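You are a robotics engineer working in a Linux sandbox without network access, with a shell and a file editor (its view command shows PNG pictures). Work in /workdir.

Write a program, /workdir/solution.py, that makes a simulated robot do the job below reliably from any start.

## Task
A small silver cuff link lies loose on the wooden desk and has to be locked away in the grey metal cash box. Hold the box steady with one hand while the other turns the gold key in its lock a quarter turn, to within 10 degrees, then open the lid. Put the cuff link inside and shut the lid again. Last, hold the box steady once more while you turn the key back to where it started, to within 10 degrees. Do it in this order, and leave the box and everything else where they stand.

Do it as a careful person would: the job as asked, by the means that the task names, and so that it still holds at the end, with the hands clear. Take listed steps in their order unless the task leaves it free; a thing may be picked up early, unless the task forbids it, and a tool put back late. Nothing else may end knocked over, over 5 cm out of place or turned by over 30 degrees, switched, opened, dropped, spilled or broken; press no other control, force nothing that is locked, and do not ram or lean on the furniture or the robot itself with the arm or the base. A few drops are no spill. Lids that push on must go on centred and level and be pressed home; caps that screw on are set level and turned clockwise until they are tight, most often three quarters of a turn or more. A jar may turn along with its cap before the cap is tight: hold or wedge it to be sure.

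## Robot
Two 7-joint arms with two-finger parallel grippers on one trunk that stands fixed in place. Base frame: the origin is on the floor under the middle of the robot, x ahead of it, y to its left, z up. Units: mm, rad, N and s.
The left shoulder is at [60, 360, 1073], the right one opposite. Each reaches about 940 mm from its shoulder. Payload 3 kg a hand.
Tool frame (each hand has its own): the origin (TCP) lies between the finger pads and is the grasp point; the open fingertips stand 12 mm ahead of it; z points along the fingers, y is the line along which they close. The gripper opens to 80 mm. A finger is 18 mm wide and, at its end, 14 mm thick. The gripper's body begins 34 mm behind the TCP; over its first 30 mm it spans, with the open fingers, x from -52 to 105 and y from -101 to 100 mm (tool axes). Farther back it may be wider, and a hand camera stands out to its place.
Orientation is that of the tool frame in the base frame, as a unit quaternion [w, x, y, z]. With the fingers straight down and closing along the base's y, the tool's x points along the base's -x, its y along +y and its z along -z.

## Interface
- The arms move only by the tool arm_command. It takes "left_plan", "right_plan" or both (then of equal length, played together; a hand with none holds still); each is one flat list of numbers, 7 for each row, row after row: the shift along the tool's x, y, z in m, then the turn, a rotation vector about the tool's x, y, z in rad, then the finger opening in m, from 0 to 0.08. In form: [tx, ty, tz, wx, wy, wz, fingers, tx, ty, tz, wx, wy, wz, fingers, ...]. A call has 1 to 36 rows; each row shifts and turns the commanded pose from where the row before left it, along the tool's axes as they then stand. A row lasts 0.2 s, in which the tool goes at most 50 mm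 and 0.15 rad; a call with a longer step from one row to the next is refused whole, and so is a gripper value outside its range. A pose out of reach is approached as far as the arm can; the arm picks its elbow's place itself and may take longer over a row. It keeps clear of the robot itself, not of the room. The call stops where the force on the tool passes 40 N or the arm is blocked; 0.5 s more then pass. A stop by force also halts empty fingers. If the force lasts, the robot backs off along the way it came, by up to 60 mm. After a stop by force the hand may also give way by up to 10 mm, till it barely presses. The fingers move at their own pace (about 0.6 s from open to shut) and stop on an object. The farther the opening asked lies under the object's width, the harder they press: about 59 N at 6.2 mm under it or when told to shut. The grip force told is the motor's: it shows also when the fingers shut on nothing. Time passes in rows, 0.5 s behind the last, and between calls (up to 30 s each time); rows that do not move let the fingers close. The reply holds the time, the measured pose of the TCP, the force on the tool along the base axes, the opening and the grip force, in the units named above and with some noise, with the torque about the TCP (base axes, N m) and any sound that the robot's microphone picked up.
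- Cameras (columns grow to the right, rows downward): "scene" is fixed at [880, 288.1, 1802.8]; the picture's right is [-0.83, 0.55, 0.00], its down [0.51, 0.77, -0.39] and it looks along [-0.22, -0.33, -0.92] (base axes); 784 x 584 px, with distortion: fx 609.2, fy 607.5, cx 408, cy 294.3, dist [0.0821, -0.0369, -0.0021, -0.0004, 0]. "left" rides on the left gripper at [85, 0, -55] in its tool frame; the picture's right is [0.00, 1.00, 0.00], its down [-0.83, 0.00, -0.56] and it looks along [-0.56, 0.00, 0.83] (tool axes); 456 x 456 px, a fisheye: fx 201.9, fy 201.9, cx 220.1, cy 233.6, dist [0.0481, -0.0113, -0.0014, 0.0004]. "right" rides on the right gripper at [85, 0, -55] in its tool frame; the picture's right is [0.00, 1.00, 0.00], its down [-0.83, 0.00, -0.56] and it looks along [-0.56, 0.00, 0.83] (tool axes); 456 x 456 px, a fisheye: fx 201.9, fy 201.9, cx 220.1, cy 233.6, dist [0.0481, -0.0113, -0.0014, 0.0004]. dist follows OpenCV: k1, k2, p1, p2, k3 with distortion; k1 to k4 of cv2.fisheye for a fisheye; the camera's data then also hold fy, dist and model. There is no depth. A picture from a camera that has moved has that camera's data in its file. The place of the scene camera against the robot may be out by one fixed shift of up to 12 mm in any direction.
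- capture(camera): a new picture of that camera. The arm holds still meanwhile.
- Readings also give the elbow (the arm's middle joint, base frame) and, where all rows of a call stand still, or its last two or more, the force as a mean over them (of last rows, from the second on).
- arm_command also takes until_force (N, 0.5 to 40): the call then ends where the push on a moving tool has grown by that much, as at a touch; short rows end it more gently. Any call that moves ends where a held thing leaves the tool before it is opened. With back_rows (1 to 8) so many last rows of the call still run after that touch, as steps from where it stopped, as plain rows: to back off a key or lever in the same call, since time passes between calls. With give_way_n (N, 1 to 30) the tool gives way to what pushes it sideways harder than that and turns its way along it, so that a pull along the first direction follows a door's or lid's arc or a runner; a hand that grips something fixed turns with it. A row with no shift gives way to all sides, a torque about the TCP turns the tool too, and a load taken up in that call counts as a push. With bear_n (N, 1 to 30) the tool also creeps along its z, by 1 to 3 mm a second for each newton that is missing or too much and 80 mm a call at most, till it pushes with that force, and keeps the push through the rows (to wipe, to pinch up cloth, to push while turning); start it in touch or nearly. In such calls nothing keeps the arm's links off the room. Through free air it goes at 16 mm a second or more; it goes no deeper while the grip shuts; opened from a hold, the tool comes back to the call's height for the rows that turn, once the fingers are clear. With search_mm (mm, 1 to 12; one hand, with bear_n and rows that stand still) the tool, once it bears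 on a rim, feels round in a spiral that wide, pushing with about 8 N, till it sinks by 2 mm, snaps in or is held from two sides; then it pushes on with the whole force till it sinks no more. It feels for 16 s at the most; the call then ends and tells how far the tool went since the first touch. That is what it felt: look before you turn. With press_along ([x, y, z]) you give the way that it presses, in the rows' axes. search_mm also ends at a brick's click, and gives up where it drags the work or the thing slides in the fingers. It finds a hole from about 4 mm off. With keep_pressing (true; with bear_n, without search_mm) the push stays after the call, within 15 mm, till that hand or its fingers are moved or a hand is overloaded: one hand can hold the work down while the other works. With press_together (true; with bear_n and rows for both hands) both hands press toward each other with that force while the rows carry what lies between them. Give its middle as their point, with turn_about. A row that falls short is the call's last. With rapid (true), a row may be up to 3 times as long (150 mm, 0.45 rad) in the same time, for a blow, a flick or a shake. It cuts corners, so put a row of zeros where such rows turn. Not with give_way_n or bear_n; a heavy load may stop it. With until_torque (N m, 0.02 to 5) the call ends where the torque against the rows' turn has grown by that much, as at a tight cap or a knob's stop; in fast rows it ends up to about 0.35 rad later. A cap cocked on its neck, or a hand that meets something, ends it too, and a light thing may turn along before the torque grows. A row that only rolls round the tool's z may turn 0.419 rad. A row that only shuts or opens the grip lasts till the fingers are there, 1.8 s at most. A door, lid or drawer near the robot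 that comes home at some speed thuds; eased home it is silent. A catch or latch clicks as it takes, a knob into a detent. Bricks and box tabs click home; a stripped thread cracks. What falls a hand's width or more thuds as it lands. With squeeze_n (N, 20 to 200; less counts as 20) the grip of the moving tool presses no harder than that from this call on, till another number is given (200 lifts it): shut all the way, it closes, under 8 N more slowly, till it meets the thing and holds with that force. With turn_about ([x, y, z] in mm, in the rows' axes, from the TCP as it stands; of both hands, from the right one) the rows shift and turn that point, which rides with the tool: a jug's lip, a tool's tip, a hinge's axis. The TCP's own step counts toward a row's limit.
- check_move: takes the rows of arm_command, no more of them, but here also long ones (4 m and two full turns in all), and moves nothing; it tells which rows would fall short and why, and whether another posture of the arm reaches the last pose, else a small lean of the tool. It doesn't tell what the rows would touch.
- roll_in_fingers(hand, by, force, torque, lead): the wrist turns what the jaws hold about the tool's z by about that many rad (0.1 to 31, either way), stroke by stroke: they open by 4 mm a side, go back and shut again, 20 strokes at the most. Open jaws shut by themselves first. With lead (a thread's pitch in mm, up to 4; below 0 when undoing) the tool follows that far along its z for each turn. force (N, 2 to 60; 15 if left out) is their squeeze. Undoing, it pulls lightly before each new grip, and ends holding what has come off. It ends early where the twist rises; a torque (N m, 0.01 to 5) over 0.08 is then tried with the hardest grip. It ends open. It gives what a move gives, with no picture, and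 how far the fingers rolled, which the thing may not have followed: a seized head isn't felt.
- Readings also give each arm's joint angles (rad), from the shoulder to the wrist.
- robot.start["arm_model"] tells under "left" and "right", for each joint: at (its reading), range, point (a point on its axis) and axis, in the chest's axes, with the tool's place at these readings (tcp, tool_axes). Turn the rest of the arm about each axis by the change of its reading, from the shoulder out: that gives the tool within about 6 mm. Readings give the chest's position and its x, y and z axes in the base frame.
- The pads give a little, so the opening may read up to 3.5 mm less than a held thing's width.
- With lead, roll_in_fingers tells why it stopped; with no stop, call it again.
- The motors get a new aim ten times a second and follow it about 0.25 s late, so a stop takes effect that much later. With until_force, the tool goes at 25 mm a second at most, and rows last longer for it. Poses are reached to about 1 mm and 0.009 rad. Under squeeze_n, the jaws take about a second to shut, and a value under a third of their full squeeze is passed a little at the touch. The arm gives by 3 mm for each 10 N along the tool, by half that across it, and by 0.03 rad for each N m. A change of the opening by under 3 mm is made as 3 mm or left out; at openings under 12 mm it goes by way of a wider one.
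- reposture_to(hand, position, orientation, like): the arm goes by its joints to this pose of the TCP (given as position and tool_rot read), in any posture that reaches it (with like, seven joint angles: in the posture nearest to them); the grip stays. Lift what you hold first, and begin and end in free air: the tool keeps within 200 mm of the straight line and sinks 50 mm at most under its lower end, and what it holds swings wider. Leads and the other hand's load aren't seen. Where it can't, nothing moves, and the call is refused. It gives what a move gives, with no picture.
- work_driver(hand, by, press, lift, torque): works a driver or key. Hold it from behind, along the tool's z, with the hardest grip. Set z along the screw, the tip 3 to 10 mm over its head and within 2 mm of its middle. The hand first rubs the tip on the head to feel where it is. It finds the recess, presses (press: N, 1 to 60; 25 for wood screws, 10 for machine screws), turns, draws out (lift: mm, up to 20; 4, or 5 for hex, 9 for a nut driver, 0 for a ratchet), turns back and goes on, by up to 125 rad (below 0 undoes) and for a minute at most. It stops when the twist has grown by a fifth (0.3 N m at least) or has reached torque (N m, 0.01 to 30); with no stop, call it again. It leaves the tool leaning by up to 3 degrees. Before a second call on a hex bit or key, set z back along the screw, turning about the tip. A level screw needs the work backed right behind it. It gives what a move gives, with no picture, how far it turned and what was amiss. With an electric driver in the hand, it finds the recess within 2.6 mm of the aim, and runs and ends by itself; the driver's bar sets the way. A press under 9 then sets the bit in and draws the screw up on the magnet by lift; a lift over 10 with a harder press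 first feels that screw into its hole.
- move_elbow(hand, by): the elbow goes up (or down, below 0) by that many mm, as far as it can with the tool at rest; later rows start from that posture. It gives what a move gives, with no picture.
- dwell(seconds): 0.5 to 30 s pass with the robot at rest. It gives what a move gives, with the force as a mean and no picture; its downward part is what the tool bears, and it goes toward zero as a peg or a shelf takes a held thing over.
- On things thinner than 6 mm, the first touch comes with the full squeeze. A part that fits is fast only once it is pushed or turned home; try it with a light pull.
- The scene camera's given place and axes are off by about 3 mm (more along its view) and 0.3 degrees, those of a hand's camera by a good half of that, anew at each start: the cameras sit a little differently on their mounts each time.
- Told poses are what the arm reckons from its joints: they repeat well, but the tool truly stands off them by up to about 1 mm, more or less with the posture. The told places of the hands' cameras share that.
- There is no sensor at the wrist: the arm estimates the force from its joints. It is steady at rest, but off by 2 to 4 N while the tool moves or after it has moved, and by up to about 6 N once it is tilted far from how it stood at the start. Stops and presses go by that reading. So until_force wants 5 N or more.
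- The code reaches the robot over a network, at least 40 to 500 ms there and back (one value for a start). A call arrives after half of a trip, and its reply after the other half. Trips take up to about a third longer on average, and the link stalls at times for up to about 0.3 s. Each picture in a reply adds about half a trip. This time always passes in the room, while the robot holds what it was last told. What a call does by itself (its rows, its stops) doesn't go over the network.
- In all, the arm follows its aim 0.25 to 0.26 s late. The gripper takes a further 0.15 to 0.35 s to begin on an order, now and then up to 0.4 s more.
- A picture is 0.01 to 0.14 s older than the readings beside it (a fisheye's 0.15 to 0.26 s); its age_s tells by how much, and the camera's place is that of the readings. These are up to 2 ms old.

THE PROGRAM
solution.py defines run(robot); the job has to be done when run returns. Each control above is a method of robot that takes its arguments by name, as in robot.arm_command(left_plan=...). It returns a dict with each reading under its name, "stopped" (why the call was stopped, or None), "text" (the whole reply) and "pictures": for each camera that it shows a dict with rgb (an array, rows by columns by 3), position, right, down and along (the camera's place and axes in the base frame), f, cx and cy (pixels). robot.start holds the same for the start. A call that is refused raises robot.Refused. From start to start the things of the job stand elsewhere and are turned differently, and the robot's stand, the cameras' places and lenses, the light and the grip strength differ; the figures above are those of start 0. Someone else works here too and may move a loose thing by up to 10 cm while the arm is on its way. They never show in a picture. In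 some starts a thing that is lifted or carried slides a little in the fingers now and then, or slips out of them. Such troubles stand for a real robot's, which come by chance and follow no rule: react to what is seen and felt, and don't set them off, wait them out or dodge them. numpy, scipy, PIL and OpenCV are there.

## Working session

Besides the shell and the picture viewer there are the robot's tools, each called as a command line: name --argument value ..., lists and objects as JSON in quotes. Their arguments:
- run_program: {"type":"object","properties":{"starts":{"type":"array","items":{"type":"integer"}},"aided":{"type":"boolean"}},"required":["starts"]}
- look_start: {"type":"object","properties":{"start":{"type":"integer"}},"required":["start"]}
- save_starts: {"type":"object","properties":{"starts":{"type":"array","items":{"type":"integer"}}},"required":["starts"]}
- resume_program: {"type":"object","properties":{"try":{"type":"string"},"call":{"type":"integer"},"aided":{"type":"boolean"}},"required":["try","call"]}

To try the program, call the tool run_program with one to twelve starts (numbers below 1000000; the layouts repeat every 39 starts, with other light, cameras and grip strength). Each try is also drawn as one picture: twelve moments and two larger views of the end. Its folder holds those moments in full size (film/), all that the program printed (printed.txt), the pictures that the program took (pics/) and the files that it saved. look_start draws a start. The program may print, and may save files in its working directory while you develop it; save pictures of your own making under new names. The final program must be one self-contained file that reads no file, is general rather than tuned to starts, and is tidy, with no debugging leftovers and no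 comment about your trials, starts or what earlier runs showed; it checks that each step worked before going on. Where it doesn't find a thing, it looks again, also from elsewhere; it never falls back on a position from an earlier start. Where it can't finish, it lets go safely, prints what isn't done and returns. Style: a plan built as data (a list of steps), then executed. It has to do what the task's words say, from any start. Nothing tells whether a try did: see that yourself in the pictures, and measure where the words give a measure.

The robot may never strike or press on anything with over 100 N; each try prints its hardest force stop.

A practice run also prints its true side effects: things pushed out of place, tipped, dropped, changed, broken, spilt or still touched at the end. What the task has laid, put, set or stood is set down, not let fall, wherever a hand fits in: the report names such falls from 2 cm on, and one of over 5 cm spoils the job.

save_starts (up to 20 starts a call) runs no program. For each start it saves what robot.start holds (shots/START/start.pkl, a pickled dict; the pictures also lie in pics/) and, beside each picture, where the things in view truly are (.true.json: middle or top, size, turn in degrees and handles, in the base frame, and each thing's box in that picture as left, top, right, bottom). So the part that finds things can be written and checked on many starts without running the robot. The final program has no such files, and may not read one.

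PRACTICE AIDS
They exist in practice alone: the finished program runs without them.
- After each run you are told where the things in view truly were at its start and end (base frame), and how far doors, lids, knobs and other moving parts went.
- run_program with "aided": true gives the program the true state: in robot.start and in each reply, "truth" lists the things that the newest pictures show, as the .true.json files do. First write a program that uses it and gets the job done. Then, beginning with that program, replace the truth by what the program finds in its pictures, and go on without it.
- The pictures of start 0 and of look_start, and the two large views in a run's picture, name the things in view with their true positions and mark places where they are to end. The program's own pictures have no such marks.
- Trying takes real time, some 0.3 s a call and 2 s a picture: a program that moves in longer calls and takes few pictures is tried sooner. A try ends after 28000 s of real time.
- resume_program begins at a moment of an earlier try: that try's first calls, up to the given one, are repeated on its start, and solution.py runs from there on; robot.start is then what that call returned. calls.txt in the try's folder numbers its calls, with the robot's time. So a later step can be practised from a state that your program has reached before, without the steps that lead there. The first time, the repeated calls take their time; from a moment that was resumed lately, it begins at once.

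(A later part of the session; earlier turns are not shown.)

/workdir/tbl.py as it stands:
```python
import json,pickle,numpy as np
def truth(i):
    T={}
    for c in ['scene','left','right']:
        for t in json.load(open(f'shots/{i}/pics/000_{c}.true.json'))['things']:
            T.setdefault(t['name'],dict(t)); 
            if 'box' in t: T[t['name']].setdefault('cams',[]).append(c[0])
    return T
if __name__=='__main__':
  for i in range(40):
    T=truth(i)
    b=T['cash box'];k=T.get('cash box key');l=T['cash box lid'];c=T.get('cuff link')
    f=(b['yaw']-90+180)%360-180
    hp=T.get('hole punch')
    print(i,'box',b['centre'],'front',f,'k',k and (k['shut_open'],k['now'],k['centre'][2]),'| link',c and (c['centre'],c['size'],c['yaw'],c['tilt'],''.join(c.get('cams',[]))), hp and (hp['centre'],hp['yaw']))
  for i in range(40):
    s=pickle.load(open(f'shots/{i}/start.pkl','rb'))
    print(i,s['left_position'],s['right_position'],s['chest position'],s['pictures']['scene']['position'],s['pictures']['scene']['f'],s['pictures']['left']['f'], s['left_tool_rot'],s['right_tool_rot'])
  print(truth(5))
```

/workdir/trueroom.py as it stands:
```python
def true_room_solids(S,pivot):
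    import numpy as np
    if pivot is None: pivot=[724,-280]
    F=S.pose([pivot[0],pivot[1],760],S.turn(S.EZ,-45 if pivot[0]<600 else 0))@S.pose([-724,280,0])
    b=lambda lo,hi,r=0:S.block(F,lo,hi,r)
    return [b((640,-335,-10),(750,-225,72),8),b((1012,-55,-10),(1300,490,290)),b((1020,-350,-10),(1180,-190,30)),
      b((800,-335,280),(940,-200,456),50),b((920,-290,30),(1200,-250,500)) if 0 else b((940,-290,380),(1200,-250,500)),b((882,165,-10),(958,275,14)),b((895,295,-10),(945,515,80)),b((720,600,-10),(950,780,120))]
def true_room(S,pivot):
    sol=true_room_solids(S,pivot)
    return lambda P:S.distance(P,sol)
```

View /workdir/v/a.png

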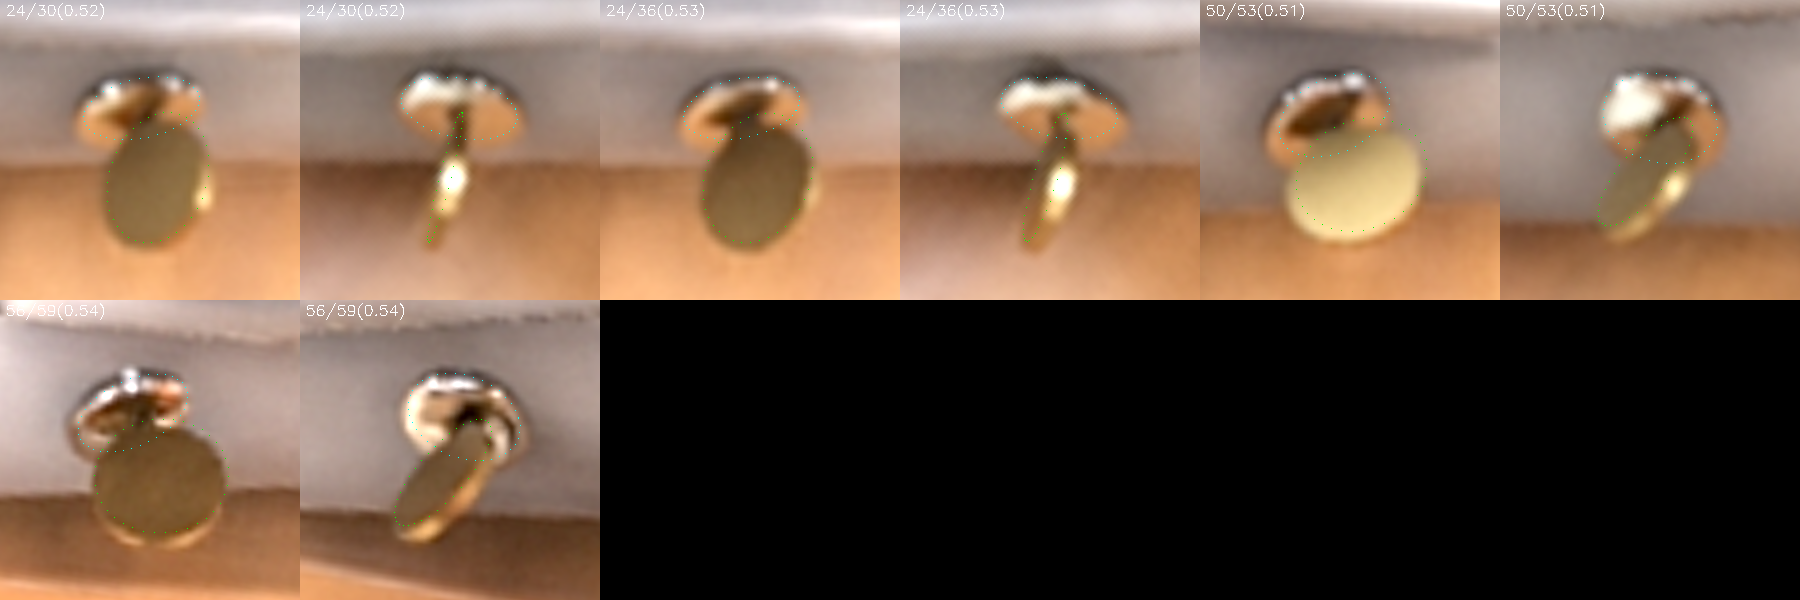

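```bash
cd /workdir; wc -l src/*; cat build.py; cat log.py; cat dev.py
```

```text
   88 src/a_geom.py
  165 src/b_robot.py
  174 src/c_box.py
   74 src/d_hands.py
  258 src/e_plan.py
  121 src/f_eyes.py
   60 src/g_room.py
  126 src/h_find.py
  379 src/i_job.py
 1445 total
import glob,sys
parts=sys.argv[2] if len(sys.argv)>2 else None
s=''.join(open(f).read() for f in sorted(glob.glob('/workdir/src/*.py')) if parts is None or f.split('/')[-1][0] in parts)
if len(sys.argv)>1 and sys.argv[1]!='-':
    for f in sys.argv[1].split(','): s+='\n\n'+open(f).read()
open('/workdir/solution.py','w').write(s); print(len(s.split('\n')),'lines')
import pickle,time
def T(now): return {t['name']:t for t in now.get('truth',[])}
LOG={'pics':[],'keys':[],'lids':[],'links':[]}; TR={}
def tr(job):
    TR.update(T(job.hands.now)); return TR
def tbox(job):
    b=tr(job).get('cash box'); return None if b is None else pose([*b['centre'][:2],760],turn(EZ,b['yaw']-90))
def berr(job):
    t=tbox(job)
    if t is None: return ''
    m=inverse(t)@job.box; return f"({m[0,3]:.0f},{m[1,3]:.0f},{np.degrees(np.arctan2(m[1,0],m[0,0])):.0f})"
def tv(job,n): return tr(job).get(n,{}).get('now')
def pk(P): return dict(P.__dict__,rgb=np.uint8(P.rgb))
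def say(*a): print(*a,end=' | ')
def wrap(cls,name,after=None,before=None):
    f=getattr(cls,name)
    def g(s,*a,**k):
        if before: before(s,*a)
        r=f(s,*a,**k)
        if after: after(s,r,*a)
        return r
    setattr(cls,name,g)
def sname(k):
    d=k.detail
    if d.push is None: return f'{k.hand[0]}P{d.rolls[0]}>{d.rolls[1]}l{d.rolls[2]}{"io"[d.rolls[3]>0]}={d.end:.0f}'
    return f'{k.hand[0]}{"EOI"[d.kind[0]]}{np.degrees(np.arctan2(d.push[1],d.push[2]))%360:.0f}t{-np.degrees(np.arcsin(d.push[0])):.0f}={d.end:.0f}'
def a_key(s,r,*a):
    s.hands.rest('left',1); pics,fit,scores,aside=s.last; LOG['keys'].append(dict(pics=[pk(p) for p in pics],box=s.box,tbox=tbox(s),key=tv(s,'cash box key')))
    say(f"key {r if r is None else round(r)}/{tv(s,'cash box key')} f{fit:.2f} s{scores.max():.2f}",berr(s))
def a_lid(s,r,*a):
    s.hands.rest('left',1); LOG['lids'].append(dict(pics=[pk(p) for p in s.last],box=s.box,lid=tv(s,'cash box lid'))); say(f"lid {r}/{tv(s,'cash box lid')}")
def lerr(s,p):
    c=tr(s).get('cuff link',{}).get('centre'); return None if p is None else np.round(p[:2]-(c[:2] if c else 0)).astype(int).tolist()
def a_near(s,r,*a):
    s.hands.rest('left',1); pics,spots=s.last; LOG['links'].append(dict(pics=[pk(p) for p in pics],box=s.box,guess=a[1],true=tr(s).get('cuff link'))); say('link',lerr(s,r),[round(float(x[0]),2) for x in spots[:2]])
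wrap(Job,'read_key',a_key); wrap(Job,'seen_lid',a_lid); wrap(Job,'near_spot',a_near)
wrap(Job,'pinch',before=lambda s,w:say(sname(w))); wrap(Job,'press',before=lambda s,w,_:say(sname(w)))
wrap(Job,'steady',before=lambda s,w:say('hold'))
wrap(Hands,'grip',lambda s,r,h,o:o==0 and say(f'w{r:.1f}'))
_sp=stereo_points
def stereo_points(p):
    LOG['pics'].append([pk(x) for x in p]); return _sp(p)
_room=Room.__init__
def _ri(s,p): LOG['points']=np.float32(p); _room(s,p)
Room.__init__=_ri
wrap(Job,'desk_spots',lambda s,r,p:(LOG.setdefault('desk',[]).append([pk(x) for x in p]),say('spots',[lerr(s,x) for x in r[:2]],berr(s))))
wrap(Planner,'lid_and_link',lambda s,r,*a:r[0] and say(f"{r[0].hand[0]}{'H' if r[0].detail.pinched else 'T'}{r[2]:.0f} c{r[0].cost:.1f} place {r[1].hand[0]}{r[1].cost:.1f}"))
wrap(Planner,'carry_link',lambda s,r,*a:r and say(f"carry c{r.cost:.1f} top {r.path[:,2,3].max()-760:.0f} minx {r.path[:,0,3].min():.0f}"))
_att=attempt
def attempt(job,step):
    LOG['job']={k:v for k,v in job.__dict__.items() if k in ('box','mounts','scene_shift','key','lid')}; LOG['truth']=dict(TR)
    try: return _att(job,step) if step.what not in SKIP else False
    finally: print(f"[{job.hands.now['t']:.0f}s]"); pickle.dump(LOG,open('log.pkl','wb'))
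SKIP=[]
import glob,pickle,numpy as np,types,sys,time
def load(parts=None):
    m=types.ModuleType('sol'); sys.modules['sol']=m
    for f in sorted(glob.glob('/workdir/src/*.py')):
        if parts is None or f.split('/')[-1][0] in parts: exec(compile(open(f).read(),f,'exec'),m.__dict__)
    return m
from tbl import truth
def start(i): return pickle.load(open(f'/workdir/shots/{i}/start.pkl','rb'))
def true_box(S,i):
    b=truth(i)['cash box']; return S.pose([*b['centre'][:2],760],S.turn(S.EZ,b['yaw']-90))
from trueroom import *
def planner(S,i):
    st=start(i); return S.Planner({h:S.Arm(st,h) for h in S.HANDS},true_room(S,truth(i).get('hole punch lever',{}).get('pivot')))
def front(i): return round((truth(i)['cash box']['yaw']+90)%360-180)
def shot_tool(S,shot,h):
    c,A,half,r=shot[2][13+16*(h=='right')]; return S.pose(c+11*A[:,2],A)
def calibrated(S,d):
    m={h:S.camera_mount([s[0] for s in d[h]],shot_tool(S,d[h][-1],h)) for h in S.HANDS}
    return (lambda shot,h:S.Picture(shot[0],shot_tool(S,shot,h)@m[h],shot[1])),m
def told(S,p,w=None): return S.Picture(p,S.told_frame(p),w if p['model']=='fisheye' else None)
def unpk(S,d):
    P=S.Picture.__new__(S.Picture); P.__dict__.update(d); P.rgb=np.float32(P.rgb); return P
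def log(r): return pickle.load(open(f'/workdir/runs/{r}/log.pkl','rb'))
```

```bash
cd /workdir; cat src/a_geom.py src/b_robot.py
```

```text
import collections
import functools
import itertools

import cv2
import numpy as np
from scipy import ndimage, optimize
from scipy.sparse import csgraph
from scipy.spatial.transform import Rotation

HANDS = ("left", "right")
EX, EY, EZ = np.eye(3)


# ---------------------------------------------------------------- geometry

def unit(v):
    v = np.asarray(v, float)
    return v / np.linalg.norm(v, axis=-1, keepdims=True)


def turn(axis, degrees):
    """Rotation matrix about an axis."""
    return Rotation.from_rotvec(unit(axis) * np.radians(degrees)).as_matrix()


def pose(position=(0, 0, 0), axes=np.eye(3)):
    """A 4 x 4 pose."""
    out = np.eye(4)
    out[:3, :3], out[:3, 3] = axes, position
    return out


def pointing(z, x):
    """Axes with the given z, and with x as near to the given one as may be."""
    z = unit(z)
    x = unit(x - z * np.dot(x, z))
    return np.column_stack([x, np.cross(z, x), z])


def shifted(frame, by):
    return pose(frame[:3, 3] + by, frame[:3, :3])


def carry(frame, points):
    """Points of a frame, told in its parent's axes."""
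    return np.asarray(points, float) @ frame[:3, :3].T + frame[:3, 3]


def inverse(frame):
    return pose(-frame[:3, :3].T @ frame[:3, 3], frame[:3, :3].T)


def between(a, b, step, radians):
    """Poses from a (left out) to b, at most a step and an angle apart."""
    shift = b[:3, 3] - a[:3, 3]
    spin = Rotation.from_matrix(a[:3, :3].T @ b[:3, :3]).as_rotvec()
    n = max(1, int(np.ceil(max(np.linalg.norm(shift) / step, np.linalg.norm(spin) / radians))))
    return [pose(a[:3, 3] + shift * k, a[:3, :3] @ Rotation.from_rotvec(spin * k).as_matrix())
            for k in np.arange(1, n + 1) / n]


def along(poses, step, radians):
    """The same for a whole path."""
    return [p for a, b in zip(poses, poses[1:]) for p in between(a, b, step, radians)]


def block(frame, low, high, rounding=0.0):
    """A solid: a cuboid with rounded edges, between two corners given in a frame."""
    low, high = np.asarray(low, float), np.asarray(high, float)
    return carry(frame, (low + high) / 2), frame[:3, :3], (high - low) / 2 - rounding, rounding


def ball(centre, radius):
    return np.asarray(centre, float), np.eye(3), np.zeros(3), radius


def distance(points, solids):
    """Signed distance from each point to the nearest solid."""
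    points = np.asarray(points, np.float32)
    flat = points.reshape(-1, 3).T
    best = np.full(flat.shape[1], 1e4, np.float32)
    for centre, axes, half, rounding in solids:
        d = np.abs(np.float32(axes.T) @ flat - np.float32(axes.T @ centre)[:, None]) - np.float32(half)[:, None]
        inside = np.minimum(d.max(0), 0)
        np.maximum(d, 0, out=d)
        np.minimum(best, np.sqrt((d * d).sum(0)) + inside - np.float32(rounding), out=best)
    return best.reshape(points.shape[:-1])


# ---------------------------------------------------------------- the robot's body

FINGER_TIP = 12.0       # the fingers end this far ahead of the TCP
FINGER_THICK = 14.0
FINGER_WIDE = 18.0
WIDE_OPEN = 80.0
LENS = np.array([85.0, 0.0, -55.0])
LENS_AXES = np.array([[0, 1, 0], [-0.827, 0, -0.562], [-0.562, 0, 0.827]]).T


def outline(corners, step):
    """Points along a closed polygon."""
    corners = np.asarray(corners, float)
    return np.vstack([np.linspace(a, b, int(np.linalg.norm(b - a) / step) + 1, endpoint=False)
                      for a, b in zip(corners, np.roll(corners, -1, 0))])


def ring(x0, x1, y0, y1, z, step):
    return outline([(x0, y0, z), (x1, y0, z), (x1, y1, z), (x0, y1, z)], step)


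PALM = np.vstack([
    ring(-17, 17, -94, 94, -34, 14), ring(-20, 20, -101, 101, -44, 20), ring(-26, 26, -102, 102, -62, 30),
    ring(-32, 32, -104, 104, -85, 30), ring(-28, 28, -104, 104, -118, 45),
    ring(-52, -27, -17, 17, -43, 14), ring(-52, -27, -17, 17, -78, 26),
    outline([(92, -18, -45), (106, -18, -57), (106, 18, -57), (92, 18, -45)], 14),
    ring(72, 94, -18, 18, -76, 25), [(73, -18, -56), (73, 18, -56), (55, 0, -74)]])
FINGER = np.vstack([ring(-9, 9, 0, 14, 12, 5), ring(-9, 9, 0, 14, 4, 10), ring(-9, 9, 0, 14, -4, 10),
                    ring(-10, 10, 12, 20, -13, 11), ring(-11, 11, 10, 26, -22, 12)])


def finger_points(opening):
    one = FINGER + EY * opening / 2
    return np.vstack([one, one * [1, -1, 1]])


def hand_points(opening):
    return np.vstack([finger_points(opening), PALM])


WRIST, WRIST_RADIUS = np.array([(0, 0, -140), (0, 0, -185), (0, 0, -225), (0, 0, -255)], float), 52
HULL = np.vstack([finger_points(0)[::3], finger_points(WIDE_OPEN)[::3], PALM[::2]])


def hand_solids(tool, opening):
    wide = opening / 2 + 26
    return [block(tool, (-11, -wide, -34), (11, wide, 12)), block(tool, (-32, -104, -118), (32, 104, -34), 8),
            block(tool, (-52, -18, -90), (106, 18, -43))]


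class Arm:
    """Kinematics of one arm, for many postures at once."""

    STRAIGHT = 0.62     # the elbow is kept bent by at least this much
    EASY = np.array([0.3, 0.5, 0.0, 1.5, 0.0, 0.9, -0.8])
    STIFF = np.array([0.5, 0.3, 1.0, 0.0, 0.6, 0.3, 0.05])
    RADII = np.array([80, 78, 68, 62, 58, 56, 58, 58, 52, 52, 52, 50, 30])

    def __init__(self, start, hand):
        model = start["arm_model"][hand]
        chest = pose(start["chest position"], np.array(start["chest axes"], float).T)
        self.at = np.array(model["at"], float)
        self.axes = unit(np.array(model["axis"], float) @ chest[:3, :3].T)
        self.points = carry(chest, model["point"])
        self.tool = chest @ pose(model["tcp"], np.array(model["tool_axes"], float).T)
        self.low, self.high = np.array(model["range"], float).T
        self.low[3] = self.STRAIGHT
        self.shoulder = self.points[0]
        elbow, wrist = self.points[3], self.points[4]
        forearm = unit(self.axes[4] * np.sign(self.axes[4] @ (wrist - elbow)))
        side = -1 if hand == "left" else 1
        cheek = side * self.axes[5]
        # balls that cover the arm: (the joint that carries the ball, its centre)
        self.balls = [(2, (self.points[2] + self.shoulder) / 2), (3, elbow), (3, wrist - 330 * forearm),
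                      (4, wrist - 240 * forearm), (4, wrist - 160 * forearm + 45 * cheek),
                      (4, wrist - 80 * forearm + 75 * cheek), (4, wrist + 75 * cheek), (5, wrist)]
        self.balls += [(6, centre) for centre in carry(self.tool, WRIST)]
        self.balls += [(6, carry(self.tool, (-48, -48 * side, -130)))]

    def chain(self, q):
        """Each joint's motion from the model's posture: rotations and shifts, summed from the shoulder out."""
        spin, shift, out = np.eye(3), np.zeros(3), []
        for i, angle in enumerate((q - self.at).T):
            k = np.cross(np.eye(3), self.axes[i])
            r = np.eye(3) + np.sin(angle)[:, None, None] * k + (1 - np.cos(angle))[:, None, None] * (k @ k)
            shift = shift + (spin @ (self.points[i] - r @ self.points[i])[..., None])[..., 0]
            spin = spin @ r
            out.append((spin, shift))
        return out

    def forward(self, q):
        """Tool positions, tool axes and Jacobians (m and rad)."""
        chain = self.chain(q)
        spin, shift = chain[-1]
        tcp = spin @ self.tool[:3, 3] + shift
        axes = np.stack([s @ a for (s, _), a in zip(chain, self.axes)], 1)
        points = np.stack([s @ p + t for (s, t), p in zip(chain, self.points)], 1)
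        jacobian = np.concatenate([np.cross(axes, (tcp[:, None] - points) / 1000), axes], 2)
        return tcp, spin @ self.tool[:3, :3], jacobian.transpose(0, 2, 1)

    def tool_at(self, q):
        tcp, axes, _ = self.forward(q[None])
        return pose(tcp[0], axes[0])

    def centres(self, q):
        chain = self.chain(q)
        return np.stack([chain[j][0] @ p + chain[j][1] for j, p in self.balls], 1)

    def solids(self, q, tool, opening):
        return [ball(c, r) for c, r in zip(self.centres(np.array([q]))[0], self.RADII)] + hand_solids(tool, opening)

    def descend(self, goals, q, rounds, ease):
        """Damped least squares toward the goals; returns the postures and whether each got there."""
        low, high = self.low + 0.06, self.high - 0.06
        weight = np.array([1, 1, 1, 0.3, 0.3, 0.3])
        for i in range(rounds + 1):
            tcp, axes, jacobian = self.forward(q)
            spin = Rotation.from_matrix(goals[:, :3, :3] @ axes.transpose(0, 2, 1)).as_rotvec()
            error = np.hstack([(goals[:, :3, 3] - tcp) / 1000, spin]) * weight
            if i == rounds:
                return q, np.linalg.norm(error, axis=1) < 1e-3
            jacobian = jacobian * weight[:, None]
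            push = (jacobian.transpose(0, 2, 1) @ error[..., None])[..., 0]
            free = ~(((q <= low) & (push < 0)) | ((q >= high) & (push > 0)))
            jacobian = jacobian * free[:, None, :]
            pull = self.STIFF * (self.EASY - q) + 3 * (np.clip(q, low + 0.4, high - 0.4) - q)
            pull = pull * free * (ease if i < rounds - 6 else 0)
            error = error - (jacobian @ pull[..., None])[..., 0]
            gram = jacobian @ jacobian.transpose(0, 2, 1) + 1e-4 * np.eye(6)
            step = pull + (jacobian.transpose(0, 2, 1) @ np.linalg.solve(gram, error[..., None]))[..., 0]
            q = np.clip(q + step / np.maximum(1, np.abs(step).max(1, keepdims=True) / 0.4), low, high)

    def strain(self, q):
        """How awkward postures are: far from the easy one, near a joint's end, or with elbow or wrist straight."""
        room = np.minimum(q - self.low, self.high - q)
        room[..., 5] = np.minimum(room[..., 5], np.abs(q[..., 5]))
        return 0.1 * (self.STIFF * (q - self.EASY) ** 2).sum(-1) + 10 * (np.maximum(0.4 - room, 0) ** 2).sum(-1)

    def in_reach(self, goals):
        """A quick test that rules out poses whose wrist would be too far from the shoulder."""
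        centre = carry(inverse(self.tool), self.points[4])
        offset = self.shoulder - goals[..., :3, 3] - goals[..., :3, 2] * centre[2]
        axial = (offset * goals[..., :3, 2]).sum(-1)
        radial = np.sqrt(np.maximum((offset ** 2).sum(-1) - axial ** 2, 0)) - np.hypot(*centre[:2])
        longest = np.linalg.norm(np.diff(self.points[[0, 3, 4]], axis=0), axis=1).sum()
        return np.hypot(axial, radial) < longest - 2

    def solve(self, goals):
        """The easiest posture for each goal, and whether there is one."""
        seeds = np.tile(self.EASY, (3, 1))
        seeds[:, 6] += [-2.0, 0.0, 2.0]
        q, ok = self.descend(np.repeat(goals, 3, 0), np.tile(seeds, (len(goals), 1)), 30, 0.2)
        pick = np.where(ok, self.strain(q), np.inf).reshape(-1, 3).argmin(1) + 3 * np.arange(len(goals))
        return q[pick], ok[pick]

    def follow(self, paths, q):
        """Postures along paths (path, pose) when each begins in posture q, and whether the whole path is reached."""
        out, good = [], np.ones(len(paths), bool)
        for k in range(paths.shape[1]):
            q, ok = self.descend(paths[:, k], q, 10, 0.1)
            out.append(q)
            good &= ok
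        return np.stack(out, 1), good
```

```bash
cd /workdir; cat src/c_box.py src/d_hands.py
```

```text
# ---------------------------------------------------------------- the cash box
# Box frame: the origin is on the desk under the box's middle, x points out of the front, z up.

FRONT, SIDE, RIM, TOP = 81.0, 125.0, 53.0, 83.5
HINGE = np.array([-88.0, 0.0, 54.0])
TAB_LOW, TAB_HIGH = np.array([FRONT, -35.0, 56.0]), np.array([90.0, 35.0, 65.0])
BAR_HALF, BAR_LONG, BAR_TOP = 4.0, 54.0, 92.0
KEY = np.array([98.0, 0.0, 33.0])       # the middle of the key's round bow
BOW, BOW_THICK = 11.0, 3.0
LID_LEANS, LID_STOP = 92.0, 105.0        # from the first angle on, the lid leans back by its own weight
WALL = 4.5


def lid_frame(angle):
    """The lid in the box frame."""
    axes = turn(-EY, angle)
    return pose(HINGE - axes @ HINGE, axes)


def key_way(angle):
    """The direction from the key's axis, by the angle from upright in the unlocking sense."""
    angle = np.radians(angle)
    return np.stack([0 * angle, np.sin(angle), np.cos(angle)], -1)


def body_solids(box):
    return [block(box, (-FRONT, -SIDE, -10), (FRONT, SIDE, RIM), 3), block(box, (FRONT, -10, 23), (85, 10, 43))]


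def lid_solids(box, angle):
    lid = box @ lid_frame(angle)
    return [block(lid, (-FRONT, -SIDE, RIM + 1), (FRONT, SIDE, TOP), 5), block(lid, TAB_LOW, TAB_HIGH),
            block(lid, (-BAR_HALF, -BAR_LONG, TOP - 5), (BAR_HALF, BAR_LONG, BAR_TOP), 3)]


def box_solids(box, angle=0.0):
    return body_solids(box) + lid_solids(box, angle) + [ball(carry(box, KEY), BOW)]


def desk_solid(box):
    return block(box, (-2000, -2000, -500), (2000, 2000, 0))


# There is no room above the desk to roll a hand through a quarter turn, so the key is turned in strokes:
# a pinch that rolls as far as it can, or a flat side of one finger pressed on the rim of the bow.
# A stroke has tool poses in the box frame, the key's angle after it, and for a press the way that it pushes.

Stroke = collections.namedtuple("Stroke", "kind path cost end rolls push")

PINCH_OPEN = 34.0
FINGER_FACES = [(np.array(normal) * [1, side, 1], np.array(middle) * [1, side, 1]) for side in (-1, 1)
                for normal, middle in [(EZ, (0, 47, 12)), (EY, (0, 54, 6)), (-EY, (0, 40, 6))]]


def pinch_tool(roll, lean, flip, back=0.0):
    """The tool with its pads at the key's bow: rolled about the key's axis and leaning away from the box."""
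    axes = turn(-EX, roll) @ turn(EY, lean) @ pointing(-EZ, flip * EX)
    return pose(KEY + 3 * EX - (4 + back) * axes[:, 2], axes)


def pinch_strokes(angle, goal):
    """Pinches that bring the key on. The jaws hold the bow by its rim, or they turn it flat between them."""
    sense, rolls, found = np.sign(goal - angle), range(-40, 41, 5), []
    for lean, flip in itertools.product(range(10, 61, 5), (-1, 1)):
        at = {roll: (pinch_tool(roll, lean, flip), pinch_tool(roll, lean, flip, 45)) for roll in rolls}
        for first, last in itertools.product(rolls, rolls):
            span, skew = sense * (last - first), (sense * (angle - first) - 85) % 180 + 85
            end = angle + sense * (span + (180 - skew) * (skew >= 135))
            slips = skew < 112 and skew - span < 78
            if span < 0 or skew > 186 or slips or sense * (end - angle) < 8 or (span and sense * (end - goal) > 10):
                continue
            cost = max(115 - skew, 0) / 7 + 0.5 if skew < 135 else (180 - skew) / 120
            found.append(Stroke("rim" if skew < 135 else "flat", [at[first][1], at[first][0], at[last][0], at[last][1]],
                                cost, end, (first, last, lean, flip), None))
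    return found


def rim_point(angle, push):
    """The point of the bow that a flat face meets first."""
    normal = key_way(angle + 90)
    return KEY - BOW * unit(push - normal * (push @ normal)) - BOW_THICK / 2 * normal * np.sign(push @ normal)


def press_strokes(angle, goal):
    """Presses that bring the key on: the bow turns until it lies nearly flat on the finger."""
    sense, found = np.sign(goal - angle), []
    for ahead, side, tilt in itertools.product((20, 25, 30, 35, 42, 50), (90, 270), (-6, 0, 4, 8, 13)):
        push = key_way(angle + sense * ahead + side) * np.cos(np.radians(tilt)) - EX * np.sin(np.radians(tilt))
        begin = rim_point(angle, push) + (4.5 - abs(tilt) / 6) * unit(EX - push * push[0])
        depth = (KEY - begin) @ push + 1
        lever = abs(np.cross(rim_point(angle, push) - KEY, push)[0])
        cost = 1 + ((10 - lever) / 1.3) ** 2 + 1.5 * np.hypot(*push[:2]) ** 2 + 5 * max(push[2], 0)
        for face, spin in itertools.product(range(len(FINGER_FACES)), range(0, 360, 10)):
            normal, middle = FINGER_FACES[face]
            axes = turn(push, spin) @ pointing(push, EX) @ pointing(normal, EX).T
            if axes[2, 2] < -0.1:
                tool = pose(begin - axes @ middle, axes)
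                near = shifted(tool, -5 * push)
                away = shifted(near, -45 * axes[:, 2])
                found.append(Stroke((face % 3, side), [away, near, shifted(tool, depth * push), away], cost,
                                    angle + sense * (ahead - 9 - abs(tilt) / 12), None, push))
    return found


# The lid is swung by its handle, with the hand turning along, or by one finger under the tab, with the other
# finger behind the lid to catch it where it tips over. A swing has a tool pose for each of the lid's angles.

Swing = collections.namedtuple("Swing", "path cost angles pinched")

HANDLE_OPEN = 36.0


def handle_swings(widest):
    angles, found = np.linspace(0, min(widest, LID_LEANS), 8), []
    for y, tilt, flip in itertools.product((-32, 0, 32), range(-50, 51, 10), (-1, 1)):
        axes = turn(EX, tilt) @ pointing(-EZ, flip * EY)
        grip = pose((0, y - 8 * axes[1, 2], TOP + 1 - (finger_points(0) @ axes[2]).min()), axes)
        path = [lid_frame(angle) @ grip for angle in angles]
        found.append(Swing([path[0] @ pose(-45 * EZ), *path, path[-1] @ pose(-50 * (widest == LID_STOP) * EZ)],
                           (tilt / 45) ** 2, angles, True))
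    return found


@functools.cache
def tab_swings(widest):
    """Once the lid is ajar, the finger dips in under its rim, and it may then slide along to the lid's corner."""
    full, found = widest == LID_STOP, []
    angles = np.array([-1.5, 6, 14, 22, *np.linspace(33, widest - 7 * full, 5)])
    lids = [lid_frame(angle) for angle in angles]
    for side, reach, first, last, tilt, flip in itertools.product(
            (-1, 1), (23, 100), (15, 28, 42), (-12, 0, 15) if full else (-45, -25, -5), range(-60, 61, 15), (-1, 1)):
        path = []
        for angle, lid in zip(angles, lids):
            pitch = np.interp(angle, (6, 14, 22, 33, angles[-1]), (first, 32, 32, 8, last))
            slant = np.interp(angle, (6, angles[-1]), (np.clip(tilt, -40, 40), tilt))
            axes = turn(-EY, pitch) @ turn(EZ, slant) @ pointing(-EX, flip * EY)
            corner = FINGER_WIDE / 2 * abs(np.sin(np.radians(slant)))
            deep = np.interp(angle, (14, 22), (6.8 / np.cos(np.radians(pitch)) - corner, 24 - corner / 2))
            pad = np.array([0, -np.sign(axes[2, 1]) * WIDE_OPEN / 2, FINGER_TIP - deep / np.cos(np.radians(slant))])
            edge = np.array([TAB_HIGH[0], side * np.interp(angle, (33, 55), (23, reach)), TAB_LOW[2]])
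            path.append(lid @ pose(edge - axes @ pad, axes))
        cost = 1.2 + (tilt / 50) ** 2 + ((first - 25) / 30) ** 2 + (last / 45) ** 2 + reach / 200
        found.append(Swing([path[0] @ pose(-45 * EZ), *path, path[-1] @ pose(-50 * full * EZ)], cost, angles, False))
    return found


# ---------------------------------------------------------------- the cuff link

LINK_GRIP = 20.0        # the TCP's height over the surface on which the link stands
LINK_OPEN, LINK_FREE = 46.0, 30.0


def downward_axes(headings, tilts):
    """Tool axes that point down: all headings, upright and tilted to every side."""
    leans = [np.eye(3)] + [turn(turn(EZ, side) @ EX, tilt) for tilt in tilts for side in range(0, 360, 45)]
    return np.array([lean @ turn(EZ, heading) @ pointing(-EZ, EX) for lean in leans for heading in headings])


@functools.cache
def link_places():
    """Paths in the box frame that set the link down inside, their costs, and how far the rim keeps it off the floor."""
    points, paths, costs, lifts = hand_points(LINK_FREE), [], [], []
    spots = np.array([(x, y, WALL + LINK_GRIP) for x in (-40, -20, 0, 25, 48) for y in (-92, -65, -30, 0, 30, 65, 92)])
    for axes in downward_axes(range(0, 360, 15), (12, 24, 34)):
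        cloud = points @ axes.T + spots[:, None]
        inside = (np.abs(cloud[..., :2]) < [FRONT - 9, SIDE - 9]).all(2)
        for spot, lift in zip(spots, (np.where(inside, WALL + 2, RIM + 3) - cloud[..., 2]).max(1).clip(0)):
            if lift < 10:
                paths.append([pose(spot + 70 * EZ, axes), pose(spot + lift * EZ, axes)])
                costs.append(lift / 4 + 6 * (1 + axes[2, 2]) + (spot[0] / 70) ** 2 + (spot[1] / 130) ** 2)
                lifts.append(lift)
    return np.array(paths), np.array(costs), np.array(lifts)


# ---------------------------------------------------------------- moving

class Trouble(Exception):
    """A step that did not work."""


class Hands:
    """The robot's commands and its latest readings, in poses of the base frame."""

    def __init__(self, robot):
        self.robot, self.now = robot, robot.start
        self.arms = {hand: Arm(robot.start, hand) for hand in HANDS}
        self.asked = {hand: min(self.width(hand), WIDE_OPEN) for hand in HANDS}

    def tool(self, hand):
        w, *xyz = self.now[hand + "_tool_rot"]
        return pose(self.now[hand + "_position"], Rotation.from_quat([*xyz, w]).as_matrix())

    def joints(self, hand):
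        return np.array(self.now[hand + "_joint angles"], float)

    def force(self, hand):
        return np.array(self.now[hand + "_contact_force"], float)

    def width(self, hand):
        return float(self.now[hand + "_grip_width"])

    def solids(self, hand):
        return self.arms[hand].solids(self.joints(hand), self.tool(hand), self.width(hand))

    def send(self, hand, steps, **options):
        """Runs steps (shift and turn in the tool's axes) and tells why they were stopped, if they were."""
        rows = [[*(step[:3] / 1000), *step[3:], self.asked[hand] / 1000] for step in np.asarray(steps, float)]
        for first in range(0, len(rows), 36):
            plan = [float(value) for row in rows[first:first + 36] for value in row]
            self.now = self.robot.arm_command(**{hand + "_plan": plan}, **options)
            if self.now["stopped"]:
                return self.now["stopped"]
        return None

    def move(self, hand, poses, step=10.0, radians=0.08, **options):
        """Follows poses in straight rows."""
        path = [self.tool(hand)]
        path += along(path + list(poses), step, radians)
        moves = [inverse(a) @ b for a, b in zip(path, path[1:])]
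        return self.send(hand, [[*m[:3, 3], *Rotation.from_matrix(m[:3, :3]).as_rotvec()] for m in moves], **options)

    def nudge(self, hand, shift, step=10.0, **options):
        return self.move(hand, [shifted(self.tool(hand), shift)], step, **options)

    def rest(self, hand, rows=2, **options):
        return self.send(hand, np.zeros((rows, 6)), **options)

    def grip(self, hand, opening, **options):
        self.asked[hand] = float(opening)
        self.rest(hand, 3, **options)
        return self.width(hand)

    def bear(self, hand, force, zero, rounds=12):
        """Makes the hand push with a force; zero is the reading in free air. The arm is a soft spring."""
        for _ in range(rounds):
            missing = force - (zero - self.force(hand))
            if np.linalg.norm(missing) < 2.5:
                return True
            self.nudge(hand, 0.38 * missing / max(1, np.linalg.norm(missing) / 12), 2.5)
        return False

    def reposture(self, hand, tool, posture):
        x, y, z, w = Rotation.from_matrix(tool[:3, :3]).as_quat()
        self.now = self.robot.reposture_to(hand=hand, position=tool[:3, 3].tolist(), like=posture.tolist(),
                                           orientation=[float(w), float(x), float(y), float(z)])
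        return self.now["stopped"]
```

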